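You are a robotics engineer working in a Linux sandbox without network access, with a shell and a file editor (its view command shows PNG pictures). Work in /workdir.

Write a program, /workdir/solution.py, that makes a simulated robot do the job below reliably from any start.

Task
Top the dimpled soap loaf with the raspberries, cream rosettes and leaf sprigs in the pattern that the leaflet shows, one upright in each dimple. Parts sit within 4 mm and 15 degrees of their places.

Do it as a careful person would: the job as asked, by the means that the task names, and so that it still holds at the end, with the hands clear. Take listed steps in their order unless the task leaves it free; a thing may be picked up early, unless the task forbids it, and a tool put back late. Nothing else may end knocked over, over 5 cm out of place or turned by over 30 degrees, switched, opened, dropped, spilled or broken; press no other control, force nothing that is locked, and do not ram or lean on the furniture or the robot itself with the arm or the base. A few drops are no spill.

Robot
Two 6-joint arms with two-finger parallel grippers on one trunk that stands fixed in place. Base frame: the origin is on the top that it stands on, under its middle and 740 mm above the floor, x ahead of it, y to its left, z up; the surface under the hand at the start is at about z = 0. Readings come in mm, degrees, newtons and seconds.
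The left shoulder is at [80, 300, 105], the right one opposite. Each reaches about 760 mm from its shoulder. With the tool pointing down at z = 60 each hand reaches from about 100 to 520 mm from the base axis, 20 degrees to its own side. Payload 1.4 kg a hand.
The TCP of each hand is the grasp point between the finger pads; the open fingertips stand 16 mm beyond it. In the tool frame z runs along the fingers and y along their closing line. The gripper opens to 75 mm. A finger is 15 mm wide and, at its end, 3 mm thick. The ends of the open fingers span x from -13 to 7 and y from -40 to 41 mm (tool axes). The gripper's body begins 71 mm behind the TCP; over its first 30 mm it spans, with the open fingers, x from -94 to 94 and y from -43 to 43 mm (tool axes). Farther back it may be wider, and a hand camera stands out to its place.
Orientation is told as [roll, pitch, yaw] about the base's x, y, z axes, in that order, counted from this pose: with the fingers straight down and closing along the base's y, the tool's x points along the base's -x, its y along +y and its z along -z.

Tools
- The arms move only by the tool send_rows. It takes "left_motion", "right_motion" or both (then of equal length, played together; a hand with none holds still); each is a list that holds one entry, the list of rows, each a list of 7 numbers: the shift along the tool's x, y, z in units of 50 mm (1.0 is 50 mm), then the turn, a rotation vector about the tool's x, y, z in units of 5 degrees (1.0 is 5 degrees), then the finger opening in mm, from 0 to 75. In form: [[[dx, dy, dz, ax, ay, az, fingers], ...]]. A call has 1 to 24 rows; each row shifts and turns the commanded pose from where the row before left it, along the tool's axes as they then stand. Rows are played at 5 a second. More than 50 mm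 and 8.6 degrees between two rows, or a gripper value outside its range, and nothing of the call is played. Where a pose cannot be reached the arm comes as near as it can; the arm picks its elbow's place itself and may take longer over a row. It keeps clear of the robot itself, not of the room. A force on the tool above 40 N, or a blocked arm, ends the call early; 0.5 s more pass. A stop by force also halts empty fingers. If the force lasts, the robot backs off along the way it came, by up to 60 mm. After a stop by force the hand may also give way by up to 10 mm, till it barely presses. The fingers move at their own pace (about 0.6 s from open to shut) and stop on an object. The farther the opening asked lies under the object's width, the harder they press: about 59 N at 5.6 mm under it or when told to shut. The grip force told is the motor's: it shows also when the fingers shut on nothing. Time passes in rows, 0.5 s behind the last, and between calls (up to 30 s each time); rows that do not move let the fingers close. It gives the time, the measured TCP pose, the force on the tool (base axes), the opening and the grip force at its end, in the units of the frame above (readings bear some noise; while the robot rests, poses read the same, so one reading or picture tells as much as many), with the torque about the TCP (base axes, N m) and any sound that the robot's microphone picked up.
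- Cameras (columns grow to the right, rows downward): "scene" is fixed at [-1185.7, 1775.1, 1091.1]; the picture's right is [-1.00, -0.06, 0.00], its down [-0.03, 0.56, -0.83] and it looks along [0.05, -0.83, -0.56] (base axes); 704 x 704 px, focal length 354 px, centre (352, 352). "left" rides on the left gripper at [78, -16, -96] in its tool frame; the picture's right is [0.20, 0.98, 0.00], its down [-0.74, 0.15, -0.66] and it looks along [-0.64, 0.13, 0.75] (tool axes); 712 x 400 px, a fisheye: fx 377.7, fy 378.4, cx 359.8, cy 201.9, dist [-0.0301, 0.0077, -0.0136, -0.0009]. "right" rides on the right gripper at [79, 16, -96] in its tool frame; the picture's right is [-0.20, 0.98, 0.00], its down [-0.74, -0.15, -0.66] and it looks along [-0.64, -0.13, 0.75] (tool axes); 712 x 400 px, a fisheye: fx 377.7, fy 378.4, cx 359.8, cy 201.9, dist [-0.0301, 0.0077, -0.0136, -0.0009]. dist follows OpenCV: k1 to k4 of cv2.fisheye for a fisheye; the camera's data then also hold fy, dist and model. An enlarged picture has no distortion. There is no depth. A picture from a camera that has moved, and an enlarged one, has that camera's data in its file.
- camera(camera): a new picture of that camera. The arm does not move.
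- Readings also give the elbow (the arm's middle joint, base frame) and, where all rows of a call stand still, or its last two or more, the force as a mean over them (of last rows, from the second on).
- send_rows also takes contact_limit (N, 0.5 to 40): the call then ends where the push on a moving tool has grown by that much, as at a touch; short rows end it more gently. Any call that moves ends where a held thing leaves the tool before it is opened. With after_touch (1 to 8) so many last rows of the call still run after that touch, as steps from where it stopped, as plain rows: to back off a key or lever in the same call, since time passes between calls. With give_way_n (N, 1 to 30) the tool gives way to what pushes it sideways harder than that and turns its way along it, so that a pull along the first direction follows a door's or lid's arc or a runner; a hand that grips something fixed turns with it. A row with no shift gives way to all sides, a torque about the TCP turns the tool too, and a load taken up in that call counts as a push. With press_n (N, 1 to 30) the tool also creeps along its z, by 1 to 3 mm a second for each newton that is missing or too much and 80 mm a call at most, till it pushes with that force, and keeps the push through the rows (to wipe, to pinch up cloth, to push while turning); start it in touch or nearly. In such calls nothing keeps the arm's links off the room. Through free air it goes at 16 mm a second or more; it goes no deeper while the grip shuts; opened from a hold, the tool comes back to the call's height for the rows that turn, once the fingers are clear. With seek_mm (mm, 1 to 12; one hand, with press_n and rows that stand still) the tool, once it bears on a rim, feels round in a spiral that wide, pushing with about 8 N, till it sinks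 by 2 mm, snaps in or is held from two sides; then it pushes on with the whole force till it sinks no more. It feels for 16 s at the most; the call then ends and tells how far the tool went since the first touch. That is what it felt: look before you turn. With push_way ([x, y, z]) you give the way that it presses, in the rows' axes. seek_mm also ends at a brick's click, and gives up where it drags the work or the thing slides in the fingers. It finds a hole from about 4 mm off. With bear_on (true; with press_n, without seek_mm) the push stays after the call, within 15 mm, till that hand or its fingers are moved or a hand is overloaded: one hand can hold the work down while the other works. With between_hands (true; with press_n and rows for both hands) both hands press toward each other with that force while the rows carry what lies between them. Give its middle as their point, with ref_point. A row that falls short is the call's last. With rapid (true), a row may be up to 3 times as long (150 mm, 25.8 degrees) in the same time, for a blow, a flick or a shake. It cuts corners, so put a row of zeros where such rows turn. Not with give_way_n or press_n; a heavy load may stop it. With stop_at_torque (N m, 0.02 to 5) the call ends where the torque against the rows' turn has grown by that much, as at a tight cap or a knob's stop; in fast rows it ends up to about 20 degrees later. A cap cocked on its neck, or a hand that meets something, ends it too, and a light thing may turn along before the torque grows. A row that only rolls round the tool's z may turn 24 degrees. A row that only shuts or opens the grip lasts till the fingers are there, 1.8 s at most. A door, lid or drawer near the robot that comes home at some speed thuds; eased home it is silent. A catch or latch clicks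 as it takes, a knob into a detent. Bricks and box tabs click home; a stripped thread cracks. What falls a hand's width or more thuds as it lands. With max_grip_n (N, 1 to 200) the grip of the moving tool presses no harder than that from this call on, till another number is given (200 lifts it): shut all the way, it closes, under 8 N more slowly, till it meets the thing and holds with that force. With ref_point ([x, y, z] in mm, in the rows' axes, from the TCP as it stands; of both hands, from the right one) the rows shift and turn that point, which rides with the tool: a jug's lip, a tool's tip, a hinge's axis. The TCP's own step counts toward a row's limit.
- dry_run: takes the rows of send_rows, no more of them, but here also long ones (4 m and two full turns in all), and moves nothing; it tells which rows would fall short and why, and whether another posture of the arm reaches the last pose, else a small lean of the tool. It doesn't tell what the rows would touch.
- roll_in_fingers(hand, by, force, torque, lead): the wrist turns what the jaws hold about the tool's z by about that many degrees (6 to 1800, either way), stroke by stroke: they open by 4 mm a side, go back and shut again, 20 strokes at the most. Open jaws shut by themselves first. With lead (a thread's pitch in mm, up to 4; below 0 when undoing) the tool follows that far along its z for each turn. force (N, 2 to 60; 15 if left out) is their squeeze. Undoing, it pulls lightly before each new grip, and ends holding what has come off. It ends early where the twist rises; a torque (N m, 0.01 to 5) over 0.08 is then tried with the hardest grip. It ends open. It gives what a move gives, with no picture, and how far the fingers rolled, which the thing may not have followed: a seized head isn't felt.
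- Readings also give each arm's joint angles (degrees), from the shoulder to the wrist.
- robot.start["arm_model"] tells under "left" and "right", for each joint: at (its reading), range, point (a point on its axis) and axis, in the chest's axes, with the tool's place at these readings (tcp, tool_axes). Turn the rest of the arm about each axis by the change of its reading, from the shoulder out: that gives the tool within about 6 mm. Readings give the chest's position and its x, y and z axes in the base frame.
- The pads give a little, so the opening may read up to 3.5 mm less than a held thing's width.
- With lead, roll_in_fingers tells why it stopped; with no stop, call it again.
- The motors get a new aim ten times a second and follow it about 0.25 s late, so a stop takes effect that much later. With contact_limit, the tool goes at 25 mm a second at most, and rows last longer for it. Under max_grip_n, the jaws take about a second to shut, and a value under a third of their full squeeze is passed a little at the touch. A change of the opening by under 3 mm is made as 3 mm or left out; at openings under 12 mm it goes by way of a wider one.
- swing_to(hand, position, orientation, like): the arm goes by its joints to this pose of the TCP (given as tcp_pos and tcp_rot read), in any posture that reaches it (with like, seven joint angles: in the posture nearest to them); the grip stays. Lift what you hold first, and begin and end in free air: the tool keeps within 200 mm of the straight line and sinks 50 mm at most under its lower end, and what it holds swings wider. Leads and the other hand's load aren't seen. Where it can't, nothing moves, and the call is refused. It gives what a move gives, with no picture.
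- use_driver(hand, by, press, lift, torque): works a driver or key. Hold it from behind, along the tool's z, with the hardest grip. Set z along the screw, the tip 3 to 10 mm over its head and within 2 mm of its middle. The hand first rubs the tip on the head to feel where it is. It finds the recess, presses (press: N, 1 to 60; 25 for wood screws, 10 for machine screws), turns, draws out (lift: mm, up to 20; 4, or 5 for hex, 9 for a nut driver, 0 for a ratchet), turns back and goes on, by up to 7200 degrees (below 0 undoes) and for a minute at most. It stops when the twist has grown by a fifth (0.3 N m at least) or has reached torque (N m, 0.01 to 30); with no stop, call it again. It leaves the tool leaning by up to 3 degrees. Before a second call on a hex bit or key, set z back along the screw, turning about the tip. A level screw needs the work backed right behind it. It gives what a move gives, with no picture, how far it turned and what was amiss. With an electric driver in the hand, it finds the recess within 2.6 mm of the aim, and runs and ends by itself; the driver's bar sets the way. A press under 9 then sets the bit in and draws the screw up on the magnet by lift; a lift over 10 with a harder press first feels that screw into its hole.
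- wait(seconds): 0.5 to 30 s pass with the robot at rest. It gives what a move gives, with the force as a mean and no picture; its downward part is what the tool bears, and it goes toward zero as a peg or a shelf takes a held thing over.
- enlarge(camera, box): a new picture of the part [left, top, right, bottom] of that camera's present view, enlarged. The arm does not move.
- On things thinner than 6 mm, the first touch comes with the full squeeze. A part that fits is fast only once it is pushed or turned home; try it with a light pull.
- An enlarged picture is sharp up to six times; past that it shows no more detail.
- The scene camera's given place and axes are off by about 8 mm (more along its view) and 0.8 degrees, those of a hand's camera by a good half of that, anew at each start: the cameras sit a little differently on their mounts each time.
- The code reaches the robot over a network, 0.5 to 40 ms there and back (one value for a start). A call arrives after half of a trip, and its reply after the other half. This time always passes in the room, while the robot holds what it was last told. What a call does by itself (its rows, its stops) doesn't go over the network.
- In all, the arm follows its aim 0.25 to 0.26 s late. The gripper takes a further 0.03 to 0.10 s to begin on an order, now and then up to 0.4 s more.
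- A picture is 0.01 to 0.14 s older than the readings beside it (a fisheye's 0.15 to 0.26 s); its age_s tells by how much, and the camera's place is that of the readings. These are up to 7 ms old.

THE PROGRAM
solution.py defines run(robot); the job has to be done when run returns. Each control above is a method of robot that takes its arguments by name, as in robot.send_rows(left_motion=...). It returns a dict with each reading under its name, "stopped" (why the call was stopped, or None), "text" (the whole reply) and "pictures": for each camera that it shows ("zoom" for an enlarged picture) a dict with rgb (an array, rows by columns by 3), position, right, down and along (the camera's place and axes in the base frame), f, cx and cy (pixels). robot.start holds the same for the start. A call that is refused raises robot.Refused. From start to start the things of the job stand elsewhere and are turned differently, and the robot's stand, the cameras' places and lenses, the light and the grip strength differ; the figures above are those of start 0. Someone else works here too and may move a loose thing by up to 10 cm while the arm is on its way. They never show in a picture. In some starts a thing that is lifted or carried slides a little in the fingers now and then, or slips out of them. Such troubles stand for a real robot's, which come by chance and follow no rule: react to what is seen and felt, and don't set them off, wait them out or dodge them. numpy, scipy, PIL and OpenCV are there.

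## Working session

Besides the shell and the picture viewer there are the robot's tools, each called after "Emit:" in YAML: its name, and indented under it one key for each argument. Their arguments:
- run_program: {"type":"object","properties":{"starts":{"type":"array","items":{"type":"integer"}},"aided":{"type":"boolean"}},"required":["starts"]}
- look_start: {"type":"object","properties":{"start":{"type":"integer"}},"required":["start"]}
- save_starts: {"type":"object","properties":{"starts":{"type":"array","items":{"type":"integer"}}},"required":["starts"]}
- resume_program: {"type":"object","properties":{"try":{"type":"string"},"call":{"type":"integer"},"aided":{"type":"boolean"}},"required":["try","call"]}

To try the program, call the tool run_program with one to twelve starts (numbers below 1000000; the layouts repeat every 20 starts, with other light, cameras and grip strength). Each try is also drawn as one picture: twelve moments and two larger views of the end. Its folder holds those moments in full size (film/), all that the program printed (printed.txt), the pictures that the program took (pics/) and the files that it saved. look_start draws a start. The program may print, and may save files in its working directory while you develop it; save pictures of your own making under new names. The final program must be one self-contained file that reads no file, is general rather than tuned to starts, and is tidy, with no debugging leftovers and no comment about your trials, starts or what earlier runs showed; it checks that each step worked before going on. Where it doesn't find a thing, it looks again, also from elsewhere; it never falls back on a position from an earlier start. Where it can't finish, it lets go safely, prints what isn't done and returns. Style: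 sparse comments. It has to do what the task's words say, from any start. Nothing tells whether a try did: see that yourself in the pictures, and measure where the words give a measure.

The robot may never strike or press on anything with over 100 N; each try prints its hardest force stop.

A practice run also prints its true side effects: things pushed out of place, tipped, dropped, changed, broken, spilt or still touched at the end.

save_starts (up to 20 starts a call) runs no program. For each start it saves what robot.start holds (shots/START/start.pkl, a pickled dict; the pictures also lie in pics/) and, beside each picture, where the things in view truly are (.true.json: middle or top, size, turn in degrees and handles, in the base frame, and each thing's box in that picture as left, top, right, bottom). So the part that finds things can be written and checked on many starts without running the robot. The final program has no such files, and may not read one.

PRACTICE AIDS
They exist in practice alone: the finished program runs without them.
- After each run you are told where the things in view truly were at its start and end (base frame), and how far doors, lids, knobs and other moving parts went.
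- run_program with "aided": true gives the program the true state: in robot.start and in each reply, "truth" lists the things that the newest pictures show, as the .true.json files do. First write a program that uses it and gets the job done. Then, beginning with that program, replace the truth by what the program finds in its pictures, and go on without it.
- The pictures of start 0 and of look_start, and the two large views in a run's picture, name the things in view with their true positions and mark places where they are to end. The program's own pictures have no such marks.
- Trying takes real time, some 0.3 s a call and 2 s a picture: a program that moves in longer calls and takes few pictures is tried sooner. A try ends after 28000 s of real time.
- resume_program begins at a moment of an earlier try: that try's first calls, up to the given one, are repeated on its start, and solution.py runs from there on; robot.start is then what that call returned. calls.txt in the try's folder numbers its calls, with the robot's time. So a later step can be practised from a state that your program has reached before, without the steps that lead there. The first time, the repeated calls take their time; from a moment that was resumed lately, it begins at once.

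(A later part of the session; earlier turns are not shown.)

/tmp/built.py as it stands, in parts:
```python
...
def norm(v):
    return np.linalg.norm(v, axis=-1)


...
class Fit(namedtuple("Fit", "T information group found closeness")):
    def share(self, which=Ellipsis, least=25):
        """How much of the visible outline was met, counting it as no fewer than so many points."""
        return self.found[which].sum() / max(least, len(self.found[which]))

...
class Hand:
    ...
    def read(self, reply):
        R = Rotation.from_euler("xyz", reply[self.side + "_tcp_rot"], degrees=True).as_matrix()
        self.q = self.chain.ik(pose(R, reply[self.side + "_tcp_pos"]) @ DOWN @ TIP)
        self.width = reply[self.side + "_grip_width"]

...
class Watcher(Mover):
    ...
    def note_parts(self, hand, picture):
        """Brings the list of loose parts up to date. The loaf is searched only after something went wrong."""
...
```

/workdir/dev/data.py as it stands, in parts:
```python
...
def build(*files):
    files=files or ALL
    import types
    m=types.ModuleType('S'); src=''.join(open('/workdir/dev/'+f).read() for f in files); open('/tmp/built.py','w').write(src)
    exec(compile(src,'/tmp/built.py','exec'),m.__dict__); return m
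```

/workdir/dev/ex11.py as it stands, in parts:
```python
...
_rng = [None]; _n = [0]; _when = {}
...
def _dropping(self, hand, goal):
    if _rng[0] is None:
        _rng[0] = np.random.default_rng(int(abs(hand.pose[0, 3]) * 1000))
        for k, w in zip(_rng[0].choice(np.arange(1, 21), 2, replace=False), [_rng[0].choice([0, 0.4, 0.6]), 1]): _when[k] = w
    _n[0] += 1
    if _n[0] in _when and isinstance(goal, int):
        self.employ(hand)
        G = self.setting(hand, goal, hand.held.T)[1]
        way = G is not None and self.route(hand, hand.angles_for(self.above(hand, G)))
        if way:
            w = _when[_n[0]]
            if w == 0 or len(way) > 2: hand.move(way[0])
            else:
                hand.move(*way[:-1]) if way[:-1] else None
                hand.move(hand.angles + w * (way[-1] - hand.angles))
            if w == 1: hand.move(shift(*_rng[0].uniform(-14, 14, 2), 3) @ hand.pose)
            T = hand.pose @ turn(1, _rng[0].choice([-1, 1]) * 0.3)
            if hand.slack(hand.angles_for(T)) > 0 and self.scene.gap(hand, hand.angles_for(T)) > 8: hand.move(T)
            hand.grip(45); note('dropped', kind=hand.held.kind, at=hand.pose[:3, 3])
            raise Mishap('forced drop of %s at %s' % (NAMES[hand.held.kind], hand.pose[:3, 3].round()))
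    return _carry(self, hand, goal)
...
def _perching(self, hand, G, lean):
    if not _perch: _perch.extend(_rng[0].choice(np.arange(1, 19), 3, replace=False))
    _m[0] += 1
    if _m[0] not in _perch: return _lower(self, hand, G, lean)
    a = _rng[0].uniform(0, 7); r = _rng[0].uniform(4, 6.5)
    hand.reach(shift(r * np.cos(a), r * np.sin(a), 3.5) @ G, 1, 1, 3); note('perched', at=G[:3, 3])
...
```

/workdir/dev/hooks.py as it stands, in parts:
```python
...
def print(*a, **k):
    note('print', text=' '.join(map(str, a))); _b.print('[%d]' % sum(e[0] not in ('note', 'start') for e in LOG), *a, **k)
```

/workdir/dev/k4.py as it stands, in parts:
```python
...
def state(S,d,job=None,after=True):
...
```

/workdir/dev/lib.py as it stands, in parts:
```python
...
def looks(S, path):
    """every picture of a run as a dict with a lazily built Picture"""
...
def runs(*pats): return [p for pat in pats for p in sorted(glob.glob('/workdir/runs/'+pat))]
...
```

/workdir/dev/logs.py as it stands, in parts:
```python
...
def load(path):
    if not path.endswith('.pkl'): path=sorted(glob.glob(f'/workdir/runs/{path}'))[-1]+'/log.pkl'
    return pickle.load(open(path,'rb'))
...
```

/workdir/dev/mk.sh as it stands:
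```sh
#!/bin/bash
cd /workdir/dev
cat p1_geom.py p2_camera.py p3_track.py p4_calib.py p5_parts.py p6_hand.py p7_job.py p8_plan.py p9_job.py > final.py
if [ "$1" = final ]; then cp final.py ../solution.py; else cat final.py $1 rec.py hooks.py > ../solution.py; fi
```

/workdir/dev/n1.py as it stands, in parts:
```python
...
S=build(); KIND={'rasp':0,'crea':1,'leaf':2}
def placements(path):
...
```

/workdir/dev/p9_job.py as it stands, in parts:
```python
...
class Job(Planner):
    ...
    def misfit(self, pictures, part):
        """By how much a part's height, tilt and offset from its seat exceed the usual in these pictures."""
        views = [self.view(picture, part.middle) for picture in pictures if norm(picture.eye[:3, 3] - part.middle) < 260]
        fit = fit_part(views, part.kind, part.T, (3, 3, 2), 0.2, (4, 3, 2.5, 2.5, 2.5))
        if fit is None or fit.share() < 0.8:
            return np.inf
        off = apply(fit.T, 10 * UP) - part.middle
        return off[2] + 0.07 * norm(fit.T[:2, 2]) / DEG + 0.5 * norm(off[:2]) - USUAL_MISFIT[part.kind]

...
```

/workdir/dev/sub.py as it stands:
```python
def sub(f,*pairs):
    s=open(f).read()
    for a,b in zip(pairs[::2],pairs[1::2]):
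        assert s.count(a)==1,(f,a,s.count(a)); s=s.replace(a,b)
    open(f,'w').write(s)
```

```bash
cd /workdir/dev; cat > x.py <<'E'
import pickle,numpy as np
np.set_printoptions(precision=2,suppress=True,linewidth=190,floatmode='fixed',sign=' ')
A=[c for c in pickle.load(open('/tmp/insp2.pkl','rb')) if (c['run'][-2:],c['n']) not in(('24',325),('26',207))]
F=lambda c:np.array((c['share'],c['off'][2],np.degrees(np.linalg.norm(c['up'][:2])),np.linalg.norm(c['off'][:2]),c['score']))
for c in A:
    if c['kind']==0 and (c['tilt']>3 or c['share']<0.8): print(c['run'][-2:],c['n'],c['dimple'],c['nv'],'t%d z%.1f'%(c['tilt'],c['z']),F(c),'%.1f'%(F(c)@(0,1,.07,.5,0)-1.6))
E
python x.py; python - <<'E'
import sys; sys.path.insert(0,'/workdir/dev')
from n1 import *
for path in runs('017*'):
    print(path[-2:],' '.join('%s%d t%d r%.1f z%.1f;'%('RWL'[c['kind']],c['goal'],c['tilt'],S.norm(c['off'][:2]),c['z']) for c in placements(path) if c.get('tilt',0)>3))
E
```

```text
20 609 4 12 t14 z85.0 [  0.88   2.68  13.87   1.66   0.57] 2.9
20 609 17 12 t0 z83.0 [ 0.77  0.62  5.21  1.33  0.54] 0.1
20 627 4 4 t14 z85.0 [ 0.84  2.43  7.07  1.82  0.53] 2.2
21 717 8 10 t0 z83.0 [ 0.78  0.40  1.76  1.44  0.55] -0.4
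22 845 8 9 t12 z85.0 [ 0.86  2.25  4.01  1.04  0.55] 1.5
24 684 1 9 t13 z85.0 [ 0.85  2.33  3.84  1.98  0.53] 2.0
24 684 4 9 t-1 z-1.0 [ 0.48 -0.26 10.97  1.04  0.25] -0.6
24 684 6 7 t17 z85.0 [  0.81   2.31  10.89   1.91   0.51] 2.4
24 684 8 8 t20 z85.0 [ 0.50 -0.03  8.70  0.46  0.28] -0.8
24 684 10 10 t-1 z-1.0 [ 0.47  0.22  8.75  0.92  0.25] -0.3
24 684 12 7 t-1 z-1.0 [ 0.50 -0.33 17.29  0.88  0.28] -0.3
24 684 14 8 t21 z86.0 [ 0.55  0.39  3.71  1.93  0.31] 0.0
24 684 17 8 t-1 z-1.0 [ 0.51  1.42  6.72  0.33  0.30] 0.5
25 665 1 8 t18 z85.0 [  0.53   0.48  13.70   1.27   0.30] 0.5
25 675 1 5 t18 z85.0 [  0.93   2.99  13.03   2.51   0.58] 3.6
26 1034 4 10 t14 z85.0 [ 0.95  2.58  7.10  2.76  0.59] 2.9
26 1034 6 6 t24 z86.0 [ 0.52  0.19  9.86  1.82  0.31] 0.2
26 1034 8 11 t20 z86.0 [ 0.50 -1.27 13.06  1.41  0.32] -1.2
26 1034 14 10 t21 z86.0 [  0.76   2.55  12.26   3.02   0.50] 3.3
26 1064 4 5 t14 z85.0 [ 0.88  2.57  5.69  2.30  0.54] 2.5
29 601 6 11 t12 z85.0 [ 0.79  2.15  7.00  0.73  0.47] 1.4
29 601 8 12 t16 z85.0 [ 0.75  2.18  5.86  1.87  0.48] 1.9
29 601 10 12 t0 z83.0 [ 0.80  0.68  8.35  0.32  0.53] -0.2
29 601 14 11 t0 z83.0 [ 0.78  0.49  8.69  1.03  0.47] 0.0
29 622 6 4 t12 z85.0 [ 0.79  1.35  9.43  2.08  0.48] 1.4
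29 642 8 4 t16 z85.0 [  0.67   0.16  10.95   1.63   0.39] 0.1
29 885 6 8 t13 z85.0 [ 0.90  2.81  6.43  1.97  0.58] 2.6
31 659 4 10 t13 z85.0 [ 0.87  2.66  7.54  1.73  0.57] 2.5
31 659 12 10 t14 z85.0 [ 0.92  2.25  6.82  2.83  0.61] 2.5
31 669 4 5 t13 z85.0 [ 0.92  2.98  8.96  1.36  0.58] 2.7
33 643 8 11 t12 z85.0 [  0.88   2.19  12.75   0.62   0.57] 1.8
33 651 8 4 t12 z85.0 [ 0.81  2.09  5.84  1.40  0.53] 1.6
35 668 17 8 t15 z85.0 [ 0.87  2.62  9.83  1.72  0.53] 2.6
35 687 17 4 t15 z85.0 [  0.79   1.78  19.15   1.61   0.54] 2.3
37 839 17 11 t0 z83.0 [ 0.80  0.76  4.80  1.64  0.49] 0.3
39 621 12 7 t14 z85.0 [ 0.95  2.05  7.04  2.64  0.62] 2.3
39 621 17 8 t0 z83.0 [ 0.78 -0.54  4.31  1.00  0.49] -1.3
39 641 12 4 t14 z85.0 [ 0.81  0.70  6.70  3.00  0.44] 1.1
39 649 17 4 t0 z83.0 [ 0.73 -1.00 14.58  0.60  0.44] -1.3
39 803 12 7 t14 z85.0 [ 0.59 -2.24  2.36  1.68  0.34] -2.8
39 813 12 4 t14 z85.0 [ 0.87  1.74  3.23  2.74  0.53] 1.7
39 1040 17 5 t0 z83.0 [  0.79   1.14  11.53   0.92   0.55] 0.8
39 1050 17 4 t0 z83.0 [ 0.79 -0.74  6.23  0.85  0.49] -1.5
20 R4 t14 r2.7 z85.0; W18 t14 r2.1 z86.0; W3 t16 r2.1 z86.0;
21 W15 t15 r0.2 z86.0; L5 t15 r2.3 z88.0; L2 t15 r0.7 z87.0; W15 t12 r1.2 z85.0; W15 t13 r2.0 z86.0; W15 t14 r0.9 z86.0;
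22 R8 t13 r0.9 z85.0; W3 t14 r1.7 z86.0; W0 t12 r0.6 z86.0;
24 R6 t18 r2.6 z85.0; R14 t21 r3.0 z86.0; R1 t14 r1.4 z85.0; R8 t20 r2.5 z86.0; R10 t23 r2.8 z86.0; R17 t22 r3.1 z86.0; R4 t21 r3.4 z86.0; R12 t20 r2.2 z86.0; W3 t13 r2.2 z86.0; W0 t13 r1.4 z86.0;
25 R1 t19 r3.4 z86.0; W11 t16 r2.4 z86.0; L5 t13 r0.8 z87.0;
26 R6 t25 r4.8 z86.0; R14 t21 r3.5 z86.0; R8 t21 r4.0 z86.0; R4 t14 r1.9 z85.0; W3 t13 r1.7 z86.0; W15 t15 r2.1 z86.0; W7 t16 r2.6 z86.0;
29 R6 t12 r1.7 z85.0; R8 t16 r2.5 z85.0; W3 t11 r1.1 z85.0; W7 t11 r1.1 z85.0; W3 t11 r1.3 z85.0; R6 t13 r1.1 z85.0;
31 R12 t14 r2.0 z85.0; R4 t14 r1.2 z85.0; L9 t19 r2.0 z88.0;
33 R8 t12 r1.0 z85.0; W11 t12 r1.7 z86.0; L13 t180 r1.3 z86.0; L13 t180 r1.2 z86.0; L13 t180 r0.4 z86.0; L13 t180 r2.9 z86.0;
35 R17 t15 r1.1 z85.0;
37 W11 t14 r2.2 z86.0; W0 t14 r1.4 z86.0; L16 t15 r1.7 z88.0;
39 R12 t15 r1.5 z85.0; W18 t12 r2.3 z86.0; W11 t16 r2.0 z86.0; W18 t13 r2.0 z86.0; W18 t14 r2.9 z86.0;
```

```bash
cd /workdir/dev; cat > x.py <<'E'
from sub import sub
sub('p9_job.py','fit.share() < 0.8:','fit.share() < 0.7:')
s=open('ex11.py').read()
s=s.replace("for k, w in zip(_rng[0].choice(np.arange(1, 21), 2, replace=False), [_rng[0].choice([0, 0.4, 0.6]), 1]): _when[k] = w",
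"for k, w in zip([_rng[0].integers(1, 15), _rng[0].integers(17, 21)], _rng[0].permutation([_rng[0].choice([0, 0.4, 0.6]), _rng[0].choice([0.8, 1])])): _when[k] = w").replace("np.arange(1, 19), 3,","np.arange(1, 19), 2,")
open('ex12.py','w').write(s)
E
python x.py; ./mk.sh ex12.py; cat > x.py <<'E'
# offline check: does the tray logic fire on the logged pictures of starts 24 and 26?
from k4 import *
S=build()
for run in('017_start24','017_start26','017_start20'):
    job=None; out=[]
    for d in [d for d in looks(S,runs(run)[0]) if 'find_parts' in d['where'] or 'approach' in d['where']][:10]:
        job,hand,p=state(S,d,job)
        for t in job.scene.trays: t.glimpse=None
        job.note_parts(hand,p)
        out.append('%d:%s'%(d['n'],[None if t.glimpse is None else tuple(t.glimpse[:2].round().astype(int).tolist()) for t in job.scene.trays]))
    print(run,' '.join(out),[(k,v['centre']) for k,v in d['known'].items() if 'tray' in k])
E
python x.py
```

```text
017_start24 70:[None, None] 73:[(241, 280), None] 76:[(304, 342), None] 79:[None, None] 82:[None, None] 84:[(293, 324), None] 86:[None, None] 89:[(299, 324), None] 91:[(287, 326), None] 109:[(304, 330), None] [('rosette tray', [292.0, -245.0, 6.0]), ('raspberry tray', [269.0, 335.0, 6.0])]
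017_start26 69:[(172, 289), None] 72:[None, (267, -290)] 75:[(188, 324), None] 79:[None, None] 83:[(255, 267), None] 86:[None, None] 89:[(211, 303), None] 92:[None, None] 95:[None, None] 98:[(223, 308), None] [('raspberry tray', [222.0, 285.0, 6.0]), ('rosette tray', [242.0, -295.0, 6.0])]
017_start20 61:[None, None] 64:[None, None] 66:[None, None] 68:[None, None] 71:[None, None] 73:[None, None] 77:[None, None] 80:[None, None] 82:[None, None] 84:[None, None] [('rosette tray', [292.0, -345.0, 6.0]), ('raspberry tray', [272.0, 235.0, 6.0])]
```

Emit:
run_program:
  starts: [24,26,33,39,41,43,45,47,48,50,52,54]
  aided: true

```text
start 24: the program ran to its end; ended at 1487 s after 871 calls; force stops 0; side effects: none; picture: runs/018_start24/film.png
truly, at the start (base frame, mm): dimpled soap loaf middle [269.0, 40.0, 44.0], turned -110.0 degrees; raspberry embed middle [222.0, 379.0, 14.0], turned -88.0 degrees; raspberry embed middle [320.0, 285.0, 14.0], turned -170.0 degrees; raspberry embed middle [268.0, 380.0, 14.0], turned 53.0 degrees; raspberry embed middle [269.0, 334.0, 14.0], turned 100.0 degrees; raspberry embed middle [271.0, 288.0, 14.0], turned 147.0 degrees; raspberry embed middle [314.0, 382.0, 14.0], turned -166.0 degrees; raspberry embed middle [315.0, 336.0, 14.0], turned -119.0 degrees; cream rosette middle [223.0, -291.0, 15.0], turned 4.0 degrees; cream rosette middle [269.0, -199.0, 15.0], turned 51.0 degrees; cream rosette middle [269.0, -245.0, 15.0], turned 98.0 degrees; cream rosette middle [269.0, -291.0, 15.0], turned 145.0 degrees; leaf sprig middle [355.0, -283.0, 17.0], turned 10.0 degrees; leaf sprig middle [315.0, -245.0, 17.0], turned -43.0 degrees; leaf sprig middle [315.0, -291.0, 17.0], turned 4.0 degrees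; leaf sprig middle [333.0, -194.0, 17.0], turned -37.0 degrees
truly, at the end (base frame, mm): dimpled soap loaf middle [269.0, 40.0, 44.0], turned -110.0 degrees; raspberry embed middle [273.0, -28.0, 83.0], turned -154.0 degrees; raspberry embed middle [265.0, 109.0, 83.0], turned 172.0 degrees; raspberry embed middle [225.0, -78.0, 83.0], turned -85.0 degrees; raspberry embed middle [312.0, 158.0, 83.0], turned 4.0 degrees; raspberry embed middle [256.0, 0.0, 83.0], turned 28.0 degrees; raspberry embed middle [222.0, -9.0, 83.0], turned 129.0 degrees; raspberry embed middle [315.0, 91.0, 83.0], turned 139.0 degrees; raspberry embed middle [284.0, 80.0, 85.0], turned 126.0 degrees; cream rosette middle [332.0, 129.0, 84.0], turned -73.0 degrees; cream rosette middle [252.0, 69.0, 84.0], turned 62.0 degrees; cream rosette middle [298.0, 118.0, 84.0], turned 78.0 degrees; cream rosette middle [208.0, -49.0, 84.0], turned -162.0 degrees; cream rosette middle [240.0, -39.0, 84.0], turned 138.0 degrees; cream rosette middle [287.0, 10.0, 84.0], turned 147.0 degrees; leaf sprig middle [271.0, 40.0, 86.0], turned 46.0 degrees
[107] a raspberry doesn't look as expected
[195] forced drop of raspberry at [334. 198. 120.]
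[538] forced drop of leaf sprig at [ 286. -111.  121.]
[659] unseat 2 L suspect
[669] unseat 10 R suspect
[797] unseat 10 R suspect
[871] real 3535 s, cpu 108 s, 2894 entries

start 26: the program ran to its end; ended at 1415 s after 823 calls; force stops 0; side effects: none; picture: runs/018_start26/film.png
truly, at the start (base frame, mm): dimpled soap loaf middle [198.0, -15.0, 44.0], turned -103.0 degrees; raspberry embed middle [222.0, 331.0, 14.0], turned 51.0 degrees; raspberry embed middle [279.0, 238.0, 14.0], turned 80.0 degrees; raspberry embed middle [222.0, 239.0, 14.0], turned 145.0 degrees; raspberry embed middle [268.0, 331.0, 14.0], turned -168.0 degrees; raspberry embed middle [268.0, 285.0, 14.0], turned -121.0 degrees; cream rosette middle [173.0, -249.0, 15.0], turned -90.0 degrees; cream rosette middle [173.0, -295.0, 15.0], turned -43.0 degrees; cream rosette middle [304.0, -346.0, 15.0], turned -43.0 degrees; cream rosette middle [219.0, -249.0, 15.0], turned 51.0 degrees; cream rosette middle [219.0, -295.0, 15.0], turned 98.0 degrees; cream rosette middle [219.0, -341.0, 15.0], turned 145.0 degrees; leaf sprig middle [265.0, -249.0, 17.0], turned -90.0 degrees; leaf sprig middle [265.0, -295.0, 17.0], turned -43.0 degrees; leaf sprig middle [174.0, -341.0, 17.0], turned -129.0 degrees; leaf sprig middle [311.0, -249.0, 17.0], turned 51.0 degrees
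truly, at the end (base frame, mm): dimpled soap loaf middle [198.0, -15.0, 44.0], turned -103.0 degrees; raspberry embed middle [159.0, -70.0, 83.0], turned -140.0 degrees; raspberry embed middle [227.0, 109.0, 83.0], turned -46.0 degrees; raspberry embed middle [239.0, 39.0, 83.0], turned 74.0 degrees; raspberry embed middle [190.0, -55.0, 83.0], turned 65.0 degrees; raspberry embed middle [188.0, 52.0, 83.0], turned 135.0 degrees; raspberry embed middle [208.0, 28.0, 83.0], turned -176.0 degrees; cream rosette middle [176.0, 12.0, 84.0], turned -15.0 degrees; cream rosette middle [217.0, 66.0, 84.0], turned 100.0 degrees; cream rosette middle [248.0, 81.0, 84.0], turned 144.0 degrees; cream rosette middle [219.0, -41.0, 84.0], turned 153.0 degrees; leaf sprig middle [168.0, -30.0, 86.0], turned 7.0 degrees; leaf sprig middle [196.0, 94.0, 86.0], turned 78.0 degrees; leaf sprig middle [199.0, -15.0, 86.0], turned -33.0 degrees; leaf sprig middle [202.0, -124.0, 86.0], turned 114.0 degrees; leaf sprig middle [231.0, 0.0, 86.0], turned 98.0 degrees
[295] forced drop of cream rosette at [ 311. -125.  137.]
[502] forced drop of leaf sprig at [187. -13. 122.]
[519] unseat 8 R 
[523] a raspberry doesn't look as expected
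[539] unseat 15 W 
[760] unseat 17 R suspect
[823] real 3512 s, cpu 113 s, 2638 entries

start 33: the program ran to its end; ended at 1087 s after 643 calls; force stops 0; side effects: none; picture: runs/018_start33/film.png
truly, at the start (base frame, mm): dimpled soap loaf middle [227.0, 2.0, 44.0], turned 146.0 degrees; raspberry embed middle [226.0, 331.0, 14.0], turned -90.0 degrees; raspberry embed middle [226.0, 285.0, 14.0], turned -43.0 degrees; raspberry embed middle [226.0, 239.0, 14.0], turned 4.0 degrees; raspberry embed middle [272.0, 331.0, 14.0], turned 51.0 degrees; raspberry embed middle [272.0, 285.0, 14.0], turned 98.0 degrees; raspberry embed middle [272.0, 239.0, 14.0], turned 145.0 degrees; raspberry embed middle [318.0, 331.0, 14.0], turned -168.0 degrees; raspberry embed middle [318.0, 268.0, 14.0], turned -62.0 degrees; cream rosette middle [223.0, -295.0, 15.0], turned -43.0 degrees; cream rosette middle [223.0, -341.0, 15.0], turned 4.0 degrees; cream rosette middle [269.0, -249.0, 15.0], turned 51.0 degrees; cream rosette middle [269.0, -295.0, 15.0], turned 98.0 degrees; cream rosette middle [269.0, -341.0, 15.0], turned 145.0 degrees; leaf sprig middle [315.0, -249.0, 17.0], turned -90.0 degrees; leaf sprig middle [315.0, -295.0, 17.0], turned -43.0 degrees
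truly, at the end (base frame, mm): dimpled soap loaf middle [226.0, 2.0, 44.0], turned 146.0 degrees; raspberry embed middle [265.0, -54.0, 83.0], turned 168.0 degrees; raspberry embed middle [331.0, -67.0, 83.0], turned -111.0 degrees; raspberry embed middle [262.0, -20.0, 83.0], turned -35.0 degrees; raspberry embed middle [294.0, -9.0, 83.0], turned -69.0 degrees; raspberry embed middle [160.0, 15.0, 83.0], turned 25.0 degrees; raspberry embed middle [192.0, 26.0, 83.0], turned 95.0 degrees; raspberry embed middle [189.0, 60.0, 83.0], turned 78.0 degrees; cream rosette middle [258.0, 12.0, 84.0], turned -38.0 degrees; cream rosette middle [157.0, 47.0, 84.0], turned 110.0 degrees; cream rosette middle [300.0, -80.0, 84.0], turned 123.0 degrees; cream rosette middle [194.0, -10.0, 84.0], turned 163.0 degrees; cream rosette middle [296.0, -45.0, 84.0], turned -145.0 degrees; leaf sprig middle [224.0, 36.0, 86.0], turned -37.0 degrees; leaf sprig middle [164.0, 189.0, 13.0], turned -50.0 degrees; leaf sprig middle [229.0, -33.0, 86.0], turned 109.0 degrees
[384] forced drop of cream rosette at [ 300. -186.  122.]
[473] forced drop of leaf sprig at [216.  17. 122.]
[632] the left arm fell short
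[633] the left arm fell short
[634] the left arm fell short
[636] the left arm fell short
[638] the left arm fell short
[639] the left arm fell short
[641] the left arm fell short
[642] the left arm fell short
[643] Not topped: dimples 14
[643] Not inspected: dimples 1, 2, 3, 4, 5, 6, 7, 8, 9, 10, 11, 12, 13, 15, 16, 17, 18, 19
[643] real 2464 s, cpu 76 s, 1941 entries

start 39: the program ran to its end; ended at 1980 s after 1167 calls; force stops 0; side effects: none; picture: runs/018_start39/film.png
truly, at the start (base frame, mm): dimpled soap loaf middle [277.0, 1.0, 44.0], turned 107.0 degrees; raspberry embed middle [226.0, 331.0, 14.0], turned -90.0 degrees; raspberry embed middle [226.0, 285.0, 14.0], turned -43.0 degrees; raspberry embed middle [226.0, 239.0, 14.0], turned 4.0 degrees; raspberry embed middle [272.0, 331.0, 14.0], turned 51.0 degrees; raspberry embed middle [312.0, 229.0, 14.0], turned 5.0 degrees; raspberry embed middle [272.0, 239.0, 14.0], turned 145.0 degrees; raspberry embed middle [318.0, 331.0, 14.0], turned -168.0 degrees; raspberry embed middle [318.0, 285.0, 14.0], turned -121.0 degrees; cream rosette middle [223.0, -249.0, 15.0], turned -90.0 degrees; cream rosette middle [355.0, -353.0, 15.0], turned -152.0 degrees; cream rosette middle [223.0, -341.0, 15.0], turned 4.0 degrees; cream rosette middle [269.0, -249.0, 15.0], turned 51.0 degrees; cream rosette middle [269.0, -295.0, 15.0], turned 98.0 degrees; cream rosette middle [269.0, -341.0, 15.0], turned 145.0 degrees; leaf sprig middle [315.0, -249.0, 17.0], turned -90.0 degrees
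truly, at the end (base frame, mm): dimpled soap loaf middle [277.0, 0.0, 44.0], turned 106.0 degrees; raspberry embed middle [313.0, -119.0, 83.0], turned 171.0 degrees; raspberry embed middle [269.0, -67.0, 83.0], turned -8.0 degrees; raspberry embed middle [318.0, -52.0, 83.0], turned -11.0 degrees; raspberry embed middle [288.0, -39.0, 83.0], turned -19.0 degrees; raspberry embed middle [242.0, 121.0, 83.0], turned -24.0 degrees; raspberry embed middle [265.0, 41.0, 83.0], turned 106.0 degrees; raspberry embed middle [286.0, 69.0, 83.0], turned -172.0 degrees; raspberry embed middle [231.0, 52.0, 83.0], turned -145.0 degrees; cream rosette middle [252.0, 80.0, 84.0], turned -37.0 degrees; cream rosette middle [301.0, -79.0, 84.0], turned -173.0 degrees; cream rosette middle [280.0, -108.0, 84.0], turned -2.0 degrees; cream rosette middle [308.0, -13.0, 84.0], turned 76.0 degrees; cream rosette middle [273.0, 107.0, 84.0], turned 160.0 degrees; cream rosette middle [245.0, 12.0, 84.0], turned -175.0 degrees; leaf sprig middle [277.0, 1.0, 86.0], turned -39.0 degrees
[278] forced drop of cream rosette at [ 353. -118.  153.]
[399] a cream rosette doesn't look as expected
[439] the fingers missed a cream rosette
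[621] forced drop of leaf sprig at [301. -48. 122.]
[642] unseat 8 R 
[659] unseat 7 W 
[664] a cream rosette doesn't look as expected
[682] unseat 1 R 
[686] a raspberry doesn't look as expected
[698] unseat 14 R 
[1020] unseat 4 R suspect
[1028] unseat 9 L suspect
[1167] real 4699 s, cpu 158 s, 3692 entries

start 41: the program ran to its end; ended at 1440 s after 831 calls; force stops 0; side effects: none; picture: runs/018_start41/film.png
truly, at the start (base frame, mm): dimpled soap loaf middle [226.0, -19.0, 44.0], turned -139.0 degrees; raspberry embed middle [226.0, 331.0, 14.0], turned -90.0 degrees; raspberry embed middle [226.0, 285.0, 14.0], turned -43.0 degrees; raspberry embed middle [226.0, 239.0, 14.0], turned 4.0 degrees; raspberry embed middle [272.0, 331.0, 14.0], turned 51.0 degrees; raspberry embed middle [272.0, 285.0, 14.0], turned 98.0 degrees; raspberry embed middle [272.0, 239.0, 14.0], turned 145.0 degrees; raspberry embed middle [318.0, 331.0, 14.0], turned -168.0 degrees; raspberry embed middle [318.0, 285.0, 14.0], turned -121.0 degrees; cream rosette middle [223.0, -249.0, 15.0], turned -90.0 degrees; cream rosette middle [223.0, -295.0, 15.0], turned -43.0 degrees; cream rosette middle [223.0, -341.0, 15.0], turned 4.0 degrees; cream rosette middle [269.0, -249.0, 15.0], turned 51.0 degrees; cream rosette middle [269.0, -295.0, 15.0], turned 98.0 degrees; cream rosette middle [363.0, -356.0, 15.0], turned -58.0 degrees; leaf sprig middle [315.0, -249.0, 17.0], turned -90.0 degrees
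truly, at the end (base frame, mm): dimpled soap loaf middle [226.0, -19.0, 44.0], turned -139.0 degrees; raspberry embed middle [196.0, -80.0, 83.0], turned 179.0 degrees; raspberry embed middle [130.0, -100.0, 83.0], turned -127.0 degrees; raspberry embed middle [160.0, -38.0, 83.0], turned -40.0 degrees; raspberry embed middle [292.0, 1.0, 83.0], turned 0.0 degrees; raspberry embed middle [193.0, -46.0, 83.0], turned 53.0 degrees; raspberry embed middle [259.0, 7.0, 83.0], turned 100.0 degrees; raspberry embed middle [321.0, 64.0, 83.0], turned 143.0 degrees; raspberry embed middle [255.0, 43.0, 83.0], turned -163.0 degrees; cream rosette middle [322.0, 28.0, 84.0], turned -158.0 degrees; cream rosette middle [289.0, 35.0, 84.0], turned 41.0 degrees; cream rosette middle [224.0, 14.0, 84.0], turned 109.0 degrees; cream rosette middle [162.0, -74.0, 84.0], turned 112.0 degrees; cream rosette middle [128.0, -68.0, 84.0], turned 139.0 degrees; cream rosette middle [228.0, -53.0, 84.0], turned 110.0 degrees; leaf sprig middle [193.0, -12.0, 86.0], turned -28.0 degrees
[207] forced drop of raspberry at [247.  10. 123.]
[455] forced drop of leaf sprig at [ 287. -334.  122.]
[674] unseat 0 W suspect
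[683] unseat 17 R suspect
[831] real 3381 s, cpu 106 s, 2736 entries

start 43: the program ran to its end; ended at 1737 s after 1004 calls; force stops 0; side effects: none; picture: runs/018_start43/film.png
truly, at the start (base frame, mm): dimpled soap loaf middle [312.0, 91.0, 44.0], turned -79.0 degrees; raspberry embed middle [271.0, 428.0, 14.0], turned -90.0 degrees; raspberry embed middle [271.0, 382.0, 14.0], turned -43.0 degrees; raspberry embed middle [272.0, 336.0, 14.0], turned 4.0 degrees; raspberry embed middle [317.0, 428.0, 14.0], turned 51.0 degrees; raspberry embed middle [360.0, 372.0, 14.0], turned -37.0 degrees; raspberry embed middle [318.0, 336.0, 14.0], turned 145.0 degrees; raspberry embed middle [363.0, 428.0, 14.0], turned -168.0 degrees; raspberry embed middle [357.0, 330.0, 14.0], turned 5.0 degrees; cream rosette middle [273.0, -149.0, 15.0], turned -90.0 degrees; cream rosette middle [273.0, -195.0, 15.0], turned -43.0 degrees; cream rosette middle [273.0, -241.0, 15.0], turned 4.0 degrees; cream rosette middle [319.0, -149.0, 15.0], turned 51.0 degrees; cream rosette middle [319.0, -195.0, 15.0], turned 98.0 degrees; cream rosette middle [319.0, -241.0, 15.0], turned 145.0 degrees; leaf sprig middle [365.0, -149.0, 17.0], turned -90.0 degrees
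truly, at the end (base frame, mm): dimpled soap loaf middle [312.0, 91.0, 44.0], turned -79.0 degrees; raspberry embed middle [350.0, 34.0, 83.0], turned -48.0 degrees; raspberry embed middle [297.0, 25.0, 83.0], turned -66.0 degrees; raspberry embed middle [336.0, -32.0, 83.0], turned -55.0 degrees; raspberry embed middle [304.0, 133.0, 83.0], turned -12.0 degrees; raspberry embed middle [326.0, 157.0, 83.0], turned -39.0 degrees; raspberry embed middle [319.0, 51.0, 83.0], turned 124.0 degrees; raspberry embed middle [289.0, 214.0, 83.0], turned 148.0 degrees; raspberry embed middle [273.0, 147.0, 83.0], turned 19.0 degrees; cream rosette middle [320.0, 198.0, 84.0], turned -46.0 degrees; cream rosette middle [297.0, 172.0, 84.0], turned -7.0 degrees; cream rosette middle [282.0, 106.0, 84.0], turned 39.0 degrees; cream rosette middle [305.0, -18.0, 84.0], turned 64.0 degrees; cream rosette middle [328.0, 8.0, 84.0], turned 155.0 degrees; cream rosette middle [342.0, 74.0, 84.0], turned 178.0 degrees; leaf sprig middle [311.0, 91.0, 86.0], turned -55.0 degrees
[348] forced drop of cream rosette at [315.  26. 131.]
[363] unseat 8 R 
[529] forced drop of leaf sprig at [366.  33. 136.]
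[540] unseat 15 W 
[561] unseat 14 R 
[586] a leaf sprig doesn't look as expected
[652] the left hand was stopped: stopped in row 12 (left hand): the held thing left the tool; the commanded pose is now the measured one
[670] a cream rosette doesn't look as expected
[938] unseat 4 R suspect
[1004] real 4079 s, cpu 146 s, 3235 entries

start 45: the program ran to its end; ended at 1641 s after 917 calls; force stops 0; side effects: none; picture: runs/018_start45/film.png
truly, at the start (base frame, mm): dimpled soap loaf middle [312.0, -119.0, 44.0], turned 154.0 degrees; raspberry embed middle [132.0, 111.0, 14.0], turned 143.0 degrees; raspberry embed middle [165.0, 78.0, 14.0], turned -170.0 degrees; raspberry embed middle [207.0, 118.0, 14.0], turned -159.0 degrees; raspberry embed middle [166.0, 162.0, 14.0], turned -67.0 degrees; cream rosette middle [472.0, -294.0, 15.0], turned -47.0 degrees; cream rosette middle [504.0, -328.0, 15.0], turned 0.0 degrees; cream rosette middle [535.0, -361.0, 15.0], turned 47.0 degrees; cream rosette middle [506.0, -263.0, 15.0], turned 94.0 degrees; cream rosette middle [537.0, -296.0, 15.0], turned 141.0 degrees; cream rosette middle [569.0, -330.0, 15.0], turned -172.0 degrees; leaf sprig middle [540.0, -231.0, 17.0], turned -47.0 degrees; leaf sprig middle [571.0, -265.0, 17.0], turned 0.0 degrees; leaf sprig middle [619.0, -283.0, 17.0], turned -43.0 degrees; leaf sprig middle [574.0, -200.0, 17.0], turned 94.0 degrees; leaf sprig middle [605.0, -234.0, 17.0], turned 141.0 degrees
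truly, at the end (base frame, mm): dimpled soap loaf middle [312.0, -119.0, 44.0], turned 154.0 degrees; raspberry embed middle [349.0, -138.0, 83.0], turned -61.0 degrees; raspberry embed middle [426.0, -172.0, 83.0], turned -5.0 degrees; raspberry embed middle [379.0, -122.0, 83.0], turned 106.0 degrees; raspberry embed middle [358.0, -170.0, 83.0], turned -161.0 degrees; cream rosette middle [389.0, -156.0, 84.0], turned 67.0 degrees; cream rosette middle [281.0, -133.0, 84.0], turned 173.0 degrees; cream rosette middle [343.0, -103.0, 84.0], turned -175.0 degrees; cream rosette middle [395.0, -188.0, 84.0], turned -136.0 degrees; leaf sprig middle [418.0, -141.0, 86.0], turned -147.0 degrees; leaf sprig middle [319.0, -152.0, 86.0], turned -5.0 degrees; leaf sprig middle [306.0, -86.0, 86.0], turned 114.0 degrees; leaf sprig middle [313.0, -119.0, 86.0], turned -153.0 degrees; raspberry tray middle [132.0, 111.0, 6.0], turned -45.0 degrees; rosette tray middle [554.0, -281.0, 6.0], turned -47.0 degrees
[121] a raspberry doesn't look as expected
[247] forced drop of raspberry at [ 250. -110.  126.]
[455] the right hand was stopped: stopped in row 6 (right hand): the held thing left the tool; the commanded pose is now the measured one
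[588] forced drop of leaf sprig at [ 441. -120.  129.]
[686] a leaf sprig doesn't look as expected
[849] unseat 9 L suspect
[917] real 3872 s, cpu 132 s, 2912 entries

start 47: the program ran to its end; ended at 1499 s after 865 calls; force stops 0; side effects: none; picture: runs/018_start47/film.png
truly, at the start (base frame, mm): dimpled soap loaf middle [184.0, 39.0, 44.0], turned -71.0 degrees; raspberry embed middle [225.0, 375.0, 14.0], turned 55.0 degrees; raspberry embed middle [228.0, 329.0, 14.0], turned 102.0 degrees; raspberry embed middle [231.0, 284.0, 14.0], turned 149.0 degrees; raspberry embed middle [271.0, 378.0, 14.0], turned -164.0 degrees; raspberry embed middle [279.0, 299.0, 14.0], turned -145.0 degrees; cream rosette middle [173.0, -199.0, 15.0], turned -90.0 degrees; cream rosette middle [173.0, -245.0, 15.0], turned -43.0 degrees; cream rosette middle [173.0, -291.0, 15.0], turned 4.0 degrees; cream rosette middle [219.0, -199.0, 15.0], turned 51.0 degrees; cream rosette middle [219.0, -245.0, 15.0], turned 98.0 degrees; cream rosette middle [219.0, -291.0, 15.0], turned 145.0 degrees; leaf sprig middle [265.0, -199.0, 17.0], turned -90.0 degrees; leaf sprig middle [265.0, -245.0, 17.0], turned -43.0 degrees; leaf sprig middle [265.0, -291.0, 17.0], turned 4.0 degrees; leaf sprig middle [304.0, -192.0, 17.0], turned 3.0 degrees
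truly, at the end (base frame, mm): dimpled soap loaf middle [246.0, 50.0, 44.0], turned -72.0 degrees; raspberry embed middle [199.0, 102.0, 83.0], turned -85.0 degrees; raspberry embed middle [284.0, -68.0, 83.0], turned -152.0 degrees; raspberry embed middle [240.0, -18.0, 83.0], turned 15.0 degrees; raspberry embed middle [231.0, 89.0, 83.0], turned -27.0 degrees; raspberry embed middle [290.0, -1.0, 83.0], turned 99.0 degrees; raspberry embed middle [257.0, 12.0, 83.0], turned 90.0 degrees; raspberry embed middle [208.0, 170.0, 83.0], turned 132.0 degrees; cream rosette middle [252.0, -59.0, 84.0], turned 5.0 degrees; cream rosette middle [212.0, 61.0, 84.0], turned 74.0 degrees; cream rosette middle [272.0, -31.0, 84.0], turned 89.0 degrees; cream rosette middle [278.0, 38.0, 84.0], turned 137.0 degrees; cream rosette middle [219.0, 129.0, 84.0], turned -151.0 degrees; leaf sprig middle [245.0, 50.0, 86.0], turned -39.0 degrees; leaf sprig middle [264.0, 79.0, 86.0], turned -14.0 degrees; leaf sprig middle [187.0, 141.0, 86.0], turned 27.0 degrees
[25] new stand loaf [246.7  51.7   1.9]
[69] new stand card [396.2 -21.2  -1.7]
[71] new stand tray1 [ 240.7 -244.7    1.6]
[81] new stand tray0 [2.262e+02 3.332e+02 1.000e-01]
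[256] unseat 4 R suspect
[608] forced drop of leaf sprig at [ 307. -140.  123.]
[651] the right arm fell short
[666] the right arm fell short
[681] the right arm fell short
[803] unseat 14 R suspect
[865] real 3636 s, cpu 118 s, 2725 entries

start 48: the program ran to its end; ended at 1534 s after 896 calls; force stops 0; side effects: none; picture: runs/018_start48/film.png
truly, at the start (base frame, mm): dimpled soap loaf middle [225.0, -100.0, 44.0], turned -103.0 degrees; raspberry embed middle [261.0, 230.0, 14.0], turned 54.0 degrees; raspberry embed middle [263.0, 184.0, 14.0], turned 101.0 degrees; raspberry embed middle [266.0, 138.0, 14.0], turned 148.0 degrees; raspberry embed middle [307.0, 233.0, 14.0], turned -165.0 degrees; raspberry embed middle [309.0, 187.0, 14.0], turned -118.0 degrees; cream rosette middle [226.0, -337.0, 15.0], turned -90.0 degrees; cream rosette middle [226.0, -383.0, 15.0], turned -43.0 degrees; cream rosette middle [226.0, -429.0, 15.0], turned 4.0 degrees; cream rosette middle [272.0, -338.0, 15.0], turned 51.0 degrees; cream rosette middle [272.0, -384.0, 15.0], turned 98.0 degrees; cream rosette middle [272.0, -430.0, 15.0], turned 145.0 degrees; leaf sprig middle [318.0, -338.0, 17.0], turned -90.0 degrees; leaf sprig middle [318.0, -384.0, 17.0], turned -43.0 degrees; leaf sprig middle [318.0, -430.0, 17.0], turned 4.0 degrees; leaf sprig middle [361.0, -433.0, 17.0], turned 67.0 degrees
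truly, at the end (base frame, mm): dimpled soap loaf middle [225.0, -100.0, 44.0], turned -103.0 degrees; raspberry embed middle [235.0, -58.0, 83.0], turned -130.0 degrees; raspberry embed middle [198.0, -222.0, 83.0], turned -90.0 degrees; raspberry embed middle [186.0, -156.0, 83.0], turned -55.0 degrees; raspberry embed middle [216.0, -140.0, 83.0], turned -2.0 degrees; raspberry embed middle [236.0, -166.0, 83.0], turned 53.0 degrees; raspberry embed middle [266.0, -44.0, 83.0], turned 129.0 degrees; raspberry embed middle [213.0, -32.0, 83.0], turned 168.0 degrees; raspberry embed middle [255.0, 23.0, 83.0], turned -149.0 degrees; cream rosette middle [275.0, -5.0, 84.0], turned -71.0 degrees; cream rosette middle [175.0, -196.0, 84.0], turned -130.0 degrees; cream rosette middle [245.0, -19.0, 84.0], turned 76.0 degrees; cream rosette middle [205.0, -73.0, 84.0], turned 84.0 degrees; cream rosette middle [246.0, -127.0, 84.0], turned 157.0 degrees; cream rosette middle [206.0, -183.0, 84.0], turned -160.0 degrees; leaf sprig middle [223.0, 9.0, 86.0], turned 85.0 degrees
[110] the right arm fell short
[340] forced drop of cream rosette at [ 307. -198.  125.]
[706] unseat 0 W suspect
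[715] unseat 7 W suspect
[724] unseat 16 L suspect
[896] real 3788 s, cpu 110 s, 2882 entries

start 50: the program ran to its end; ended at 1625 s after 907 calls; force stops 0; side effects: none; picture: runs/018_start50/film.png
truly, at the start (base frame, mm): dimpled soap loaf middle [237.0, -13.0, 44.0], turned -101.0 degrees; raspberry embed middle [236.0, 329.0, 14.0], turned -94.0 degrees; raspberry embed middle [233.0, 283.0, 14.0], turned -47.0 degrees; raspberry embed middle [230.0, 237.0, 14.0], turned 0.0 degrees; raspberry embed middle [282.0, 326.0, 14.0], turned 47.0 degrees; raspberry embed middle [279.0, 280.0, 14.0], turned 94.0 degrees; raspberry embed middle [276.0, 234.0, 14.0], turned 141.0 degrees; raspberry embed middle [328.0, 322.0, 14.0], turned -172.0 degrees; raspberry embed middle [332.0, 256.0, 14.0], turned 172.0 degrees; cream rosette middle [223.0, -249.0, 15.0], turned -90.0 degrees; cream rosette middle [223.0, -295.0, 15.0], turned -43.0 degrees; cream rosette middle [223.0, -341.0, 15.0], turned 4.0 degrees; cream rosette middle [269.0, -249.0, 15.0], turned 51.0 degrees; cream rosette middle [269.0, -295.0, 15.0], turned 98.0 degrees; cream rosette middle [269.0, -341.0, 15.0], turned 145.0 degrees; leaf sprig middle [315.0, -249.0, 17.0], turned -90.0 degrees
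truly, at the end (base frame, mm): dimpled soap loaf middle [147.0, 22.0, 44.0], turned -106.0 degrees; raspberry embed middle [104.0, -30.0, 83.0], turned -76.0 degrees; raspberry embed middle [112.0, -98.0, 83.0], turned -171.0 degrees; raspberry embed middle [155.0, -44.0, 83.0], turned -43.0 degrees; raspberry embed middle [159.0, 61.0, 83.0], turned 86.0 degrees; raspberry embed middle [136.0, -17.0, 83.0], turned 12.0 degrees; raspberry embed middle [140.0, 90.0, 83.0], turned 119.0 degrees; raspberry embed middle [191.0, 74.0, 83.0], turned 156.0 degrees; raspberry embed middle [182.0, 143.0, 83.0], turned 129.0 degrees; cream rosette middle [128.0, 49.0, 84.0], turned 32.0 degrees; cream rosette middle [202.0, 117.0, 84.0], turned 131.0 degrees; cream rosette middle [171.0, 103.0, 84.0], turned 134.0 degrees; cream rosette middle [123.0, -59.0, 84.0], turned 103.0 degrees; cream rosette middle [167.0, -6.0, 84.0], turned -120.0 degrees; cream rosette middle [92.0, -72.0, 84.0], turned 177.0 degrees; leaf sprig middle [145.0, -87.0, 86.0], turned 114.0 degrees
[75] new stand loaf [142.9  24.8   1.3]
[80] new stand tray1 [ 285.3 -298.5    1.6]
[83] new stand tray0 [279.4 282.9   1.5]
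[179] forced drop of raspberry at [277. 281. 120.]
[500] forced drop of leaf sprig at [138.  24. 124.]
[699] unseat 1 R suspect
[708] unseat 10 R suspect
[746] the right hand was stopped: stopped in row 1 (right hand): the held thing left the tool; the commanded pose is now the measured one
[907] real 3838 s, cpu 118 s, 2876 entries

start 52: the program ran to its end; ended at 1399 s after 831 calls; force stops 0; side effects: none; picture: runs/018_start52/film.png
truly, at the start (base frame, mm): dimpled soap loaf middle [274.0, -98.0, 44.0], turned -93.0 degrees; raspberry embed middle [276.0, 231.0, 14.0], turned -90.0 degrees; raspberry embed middle [364.0, 126.0, 14.0], turned -159.0 degrees; raspberry embed middle [276.0, 139.0, 14.0], turned 4.0 degrees; raspberry embed middle [268.0, 190.0, 14.0], turned -12.0 degrees; raspberry embed middle [322.0, 185.0, 14.0], turned 98.0 degrees; raspberry embed middle [322.0, 139.0, 14.0], turned 145.0 degrees; raspberry embed middle [368.0, 231.0, 14.0], turned -168.0 degrees; raspberry embed middle [368.0, 185.0, 14.0], turned -121.0 degrees; cream rosette middle [273.0, -349.0, 15.0], turned -90.0 degrees; cream rosette middle [290.0, -394.0, 15.0], turned 12.0 degrees; cream rosette middle [273.0, -441.0, 15.0], turned 4.0 degrees; cream rosette middle [319.0, -349.0, 15.0], turned 51.0 degrees; cream rosette middle [363.0, -447.0, 15.0], turned 30.0 degrees; cream rosette middle [319.0, -441.0, 15.0], turned 145.0 degrees; leaf sprig middle [365.0, -349.0, 17.0], turned -90.0 degrees
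truly, at the end (base frame, mm): dimpled soap loaf middle [274.0, -98.0, 44.0], turned -93.0 degrees; raspberry embed middle [243.0, -159.0, 83.0], turned -86.0 degrees; raspberry embed middle [304.0, -35.0, 83.0], turned 176.0 degrees; raspberry embed middle [267.0, -222.0, 83.0], turned -28.0 degrees; raspberry embed middle [296.0, -162.0, 83.0], turned -21.0 degrees; raspberry embed middle [271.0, -139.0, 83.0], turned 57.0 degrees; raspberry embed middle [275.0, -55.0, 83.0], turned 117.0 degrees; raspberry embed middle [249.0, -33.0, 83.0], turned 171.0 degrees; raspberry embed middle [279.0, 27.0, 83.0], turned -38.0 degrees; cream rosette middle [306.0, 5.0, 84.0], turned -35.0 degrees; cream rosette middle [278.0, -15.0, 84.0], turned 88.0 degrees; cream rosette middle [248.0, -76.0, 84.0], turned 68.0 degrees; cream rosette middle [299.0, -120.0, 84.0], turned 81.0 degrees; cream rosette middle [241.0, -201.0, 84.0], turned 64.0 degrees; cream rosette middle [270.0, -181.0, 84.0], turned -166.0 degrees; leaf sprig middle [251.0, 8.0, 86.0], turned -62.0 degrees
[85] a raspberry doesn't look as expected
[237] forced drop of raspberry at [376. 171. 121.]
[527] unseat 16 L suspect
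[693] unseat 4 R suspect
[703] unseat 7 W suspect
[831] real 3533 s, cpu 101 s, 2740 entries

start 54: the program ran to its end; ended at 1458 s after 841 calls; force stops 0; side effects: none; picture: runs/018_start54/film.png
truly, at the start (base frame, mm): dimpled soap loaf middle [228.0, 61.0, 44.0], turned -84.0 degrees; raspberry embed middle [226.0, 381.0, 14.0], turned -90.0 degrees; raspberry embed middle [213.0, 324.0, 14.0], turned -4.0 degrees; raspberry embed middle [226.0, 289.0, 14.0], turned 4.0 degrees; raspberry embed middle [272.0, 381.0, 14.0], turned 51.0 degrees; raspberry embed middle [272.0, 335.0, 14.0], turned 98.0 degrees; raspberry embed middle [272.0, 289.0, 14.0], turned 145.0 degrees; raspberry embed middle [318.0, 381.0, 14.0], turned -168.0 degrees; raspberry embed middle [318.0, 335.0, 14.0], turned -121.0 degrees; cream rosette middle [223.0, -199.0, 15.0], turned -90.0 degrees; cream rosette middle [223.0, -245.0, 15.0], turned -43.0 degrees; cream rosette middle [223.0, -291.0, 15.0], turned 4.0 degrees; cream rosette middle [269.0, -199.0, 15.0], turned 51.0 degrees; cream rosette middle [269.0, -245.0, 15.0], turned 98.0 degrees; cream rosette middle [269.0, -291.0, 15.0], turned 145.0 degrees; leaf sprig middle [315.0, -199.0, 17.0], turned -90.0 degrees
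truly, at the end (base frame, mm): dimpled soap loaf middle [228.0, 61.0, 44.0], turned -84.0 degrees; raspberry embed middle [263.0, 1.0, 83.0], turned -100.0 degrees; raspberry embed middle [243.0, -63.0, 83.0], turned -109.0 degrees; raspberry embed middle [207.0, -4.0, 83.0], turned -37.0 degrees; raspberry embed middle [195.0, 121.0, 83.0], turned 9.0 degrees; raspberry embed middle [224.0, 101.0, 83.0], turned 28.0 degrees; raspberry embed middle [233.0, 20.0, 83.0], turned 97.0 degrees; raspberry embed middle [217.0, 186.0, 83.0], turned 118.0 degrees; raspberry embed middle [249.0, 126.0, 83.0], turned -133.0 degrees; cream rosette middle [220.0, 143.0, 84.0], turned -76.0 degrees; cream rosette middle [256.0, 43.0, 84.0], turned 95.0 degrees; cream rosette middle [243.0, 168.0, 84.0], turned -49.0 degrees; cream rosette middle [213.0, -47.0, 84.0], turned 46.0 degrees; cream rosette middle [238.0, -22.0, 84.0], turned -39.0 degrees; cream rosette middle [199.0, 78.0, 84.0], turned 165.0 degrees; leaf sprig middle [203.0, 37.0, 86.0], turned -96.0 degrees
[318] forced drop of cream rosette at [258.  61. 139.]
[441] unseat 15 W suspect
[594] forced drop of leaf sprig at [330. -16. 147.]
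[761] unseat 14 R suspect
[841] real 3595 s, cpu 109 s, 2719 entries
```

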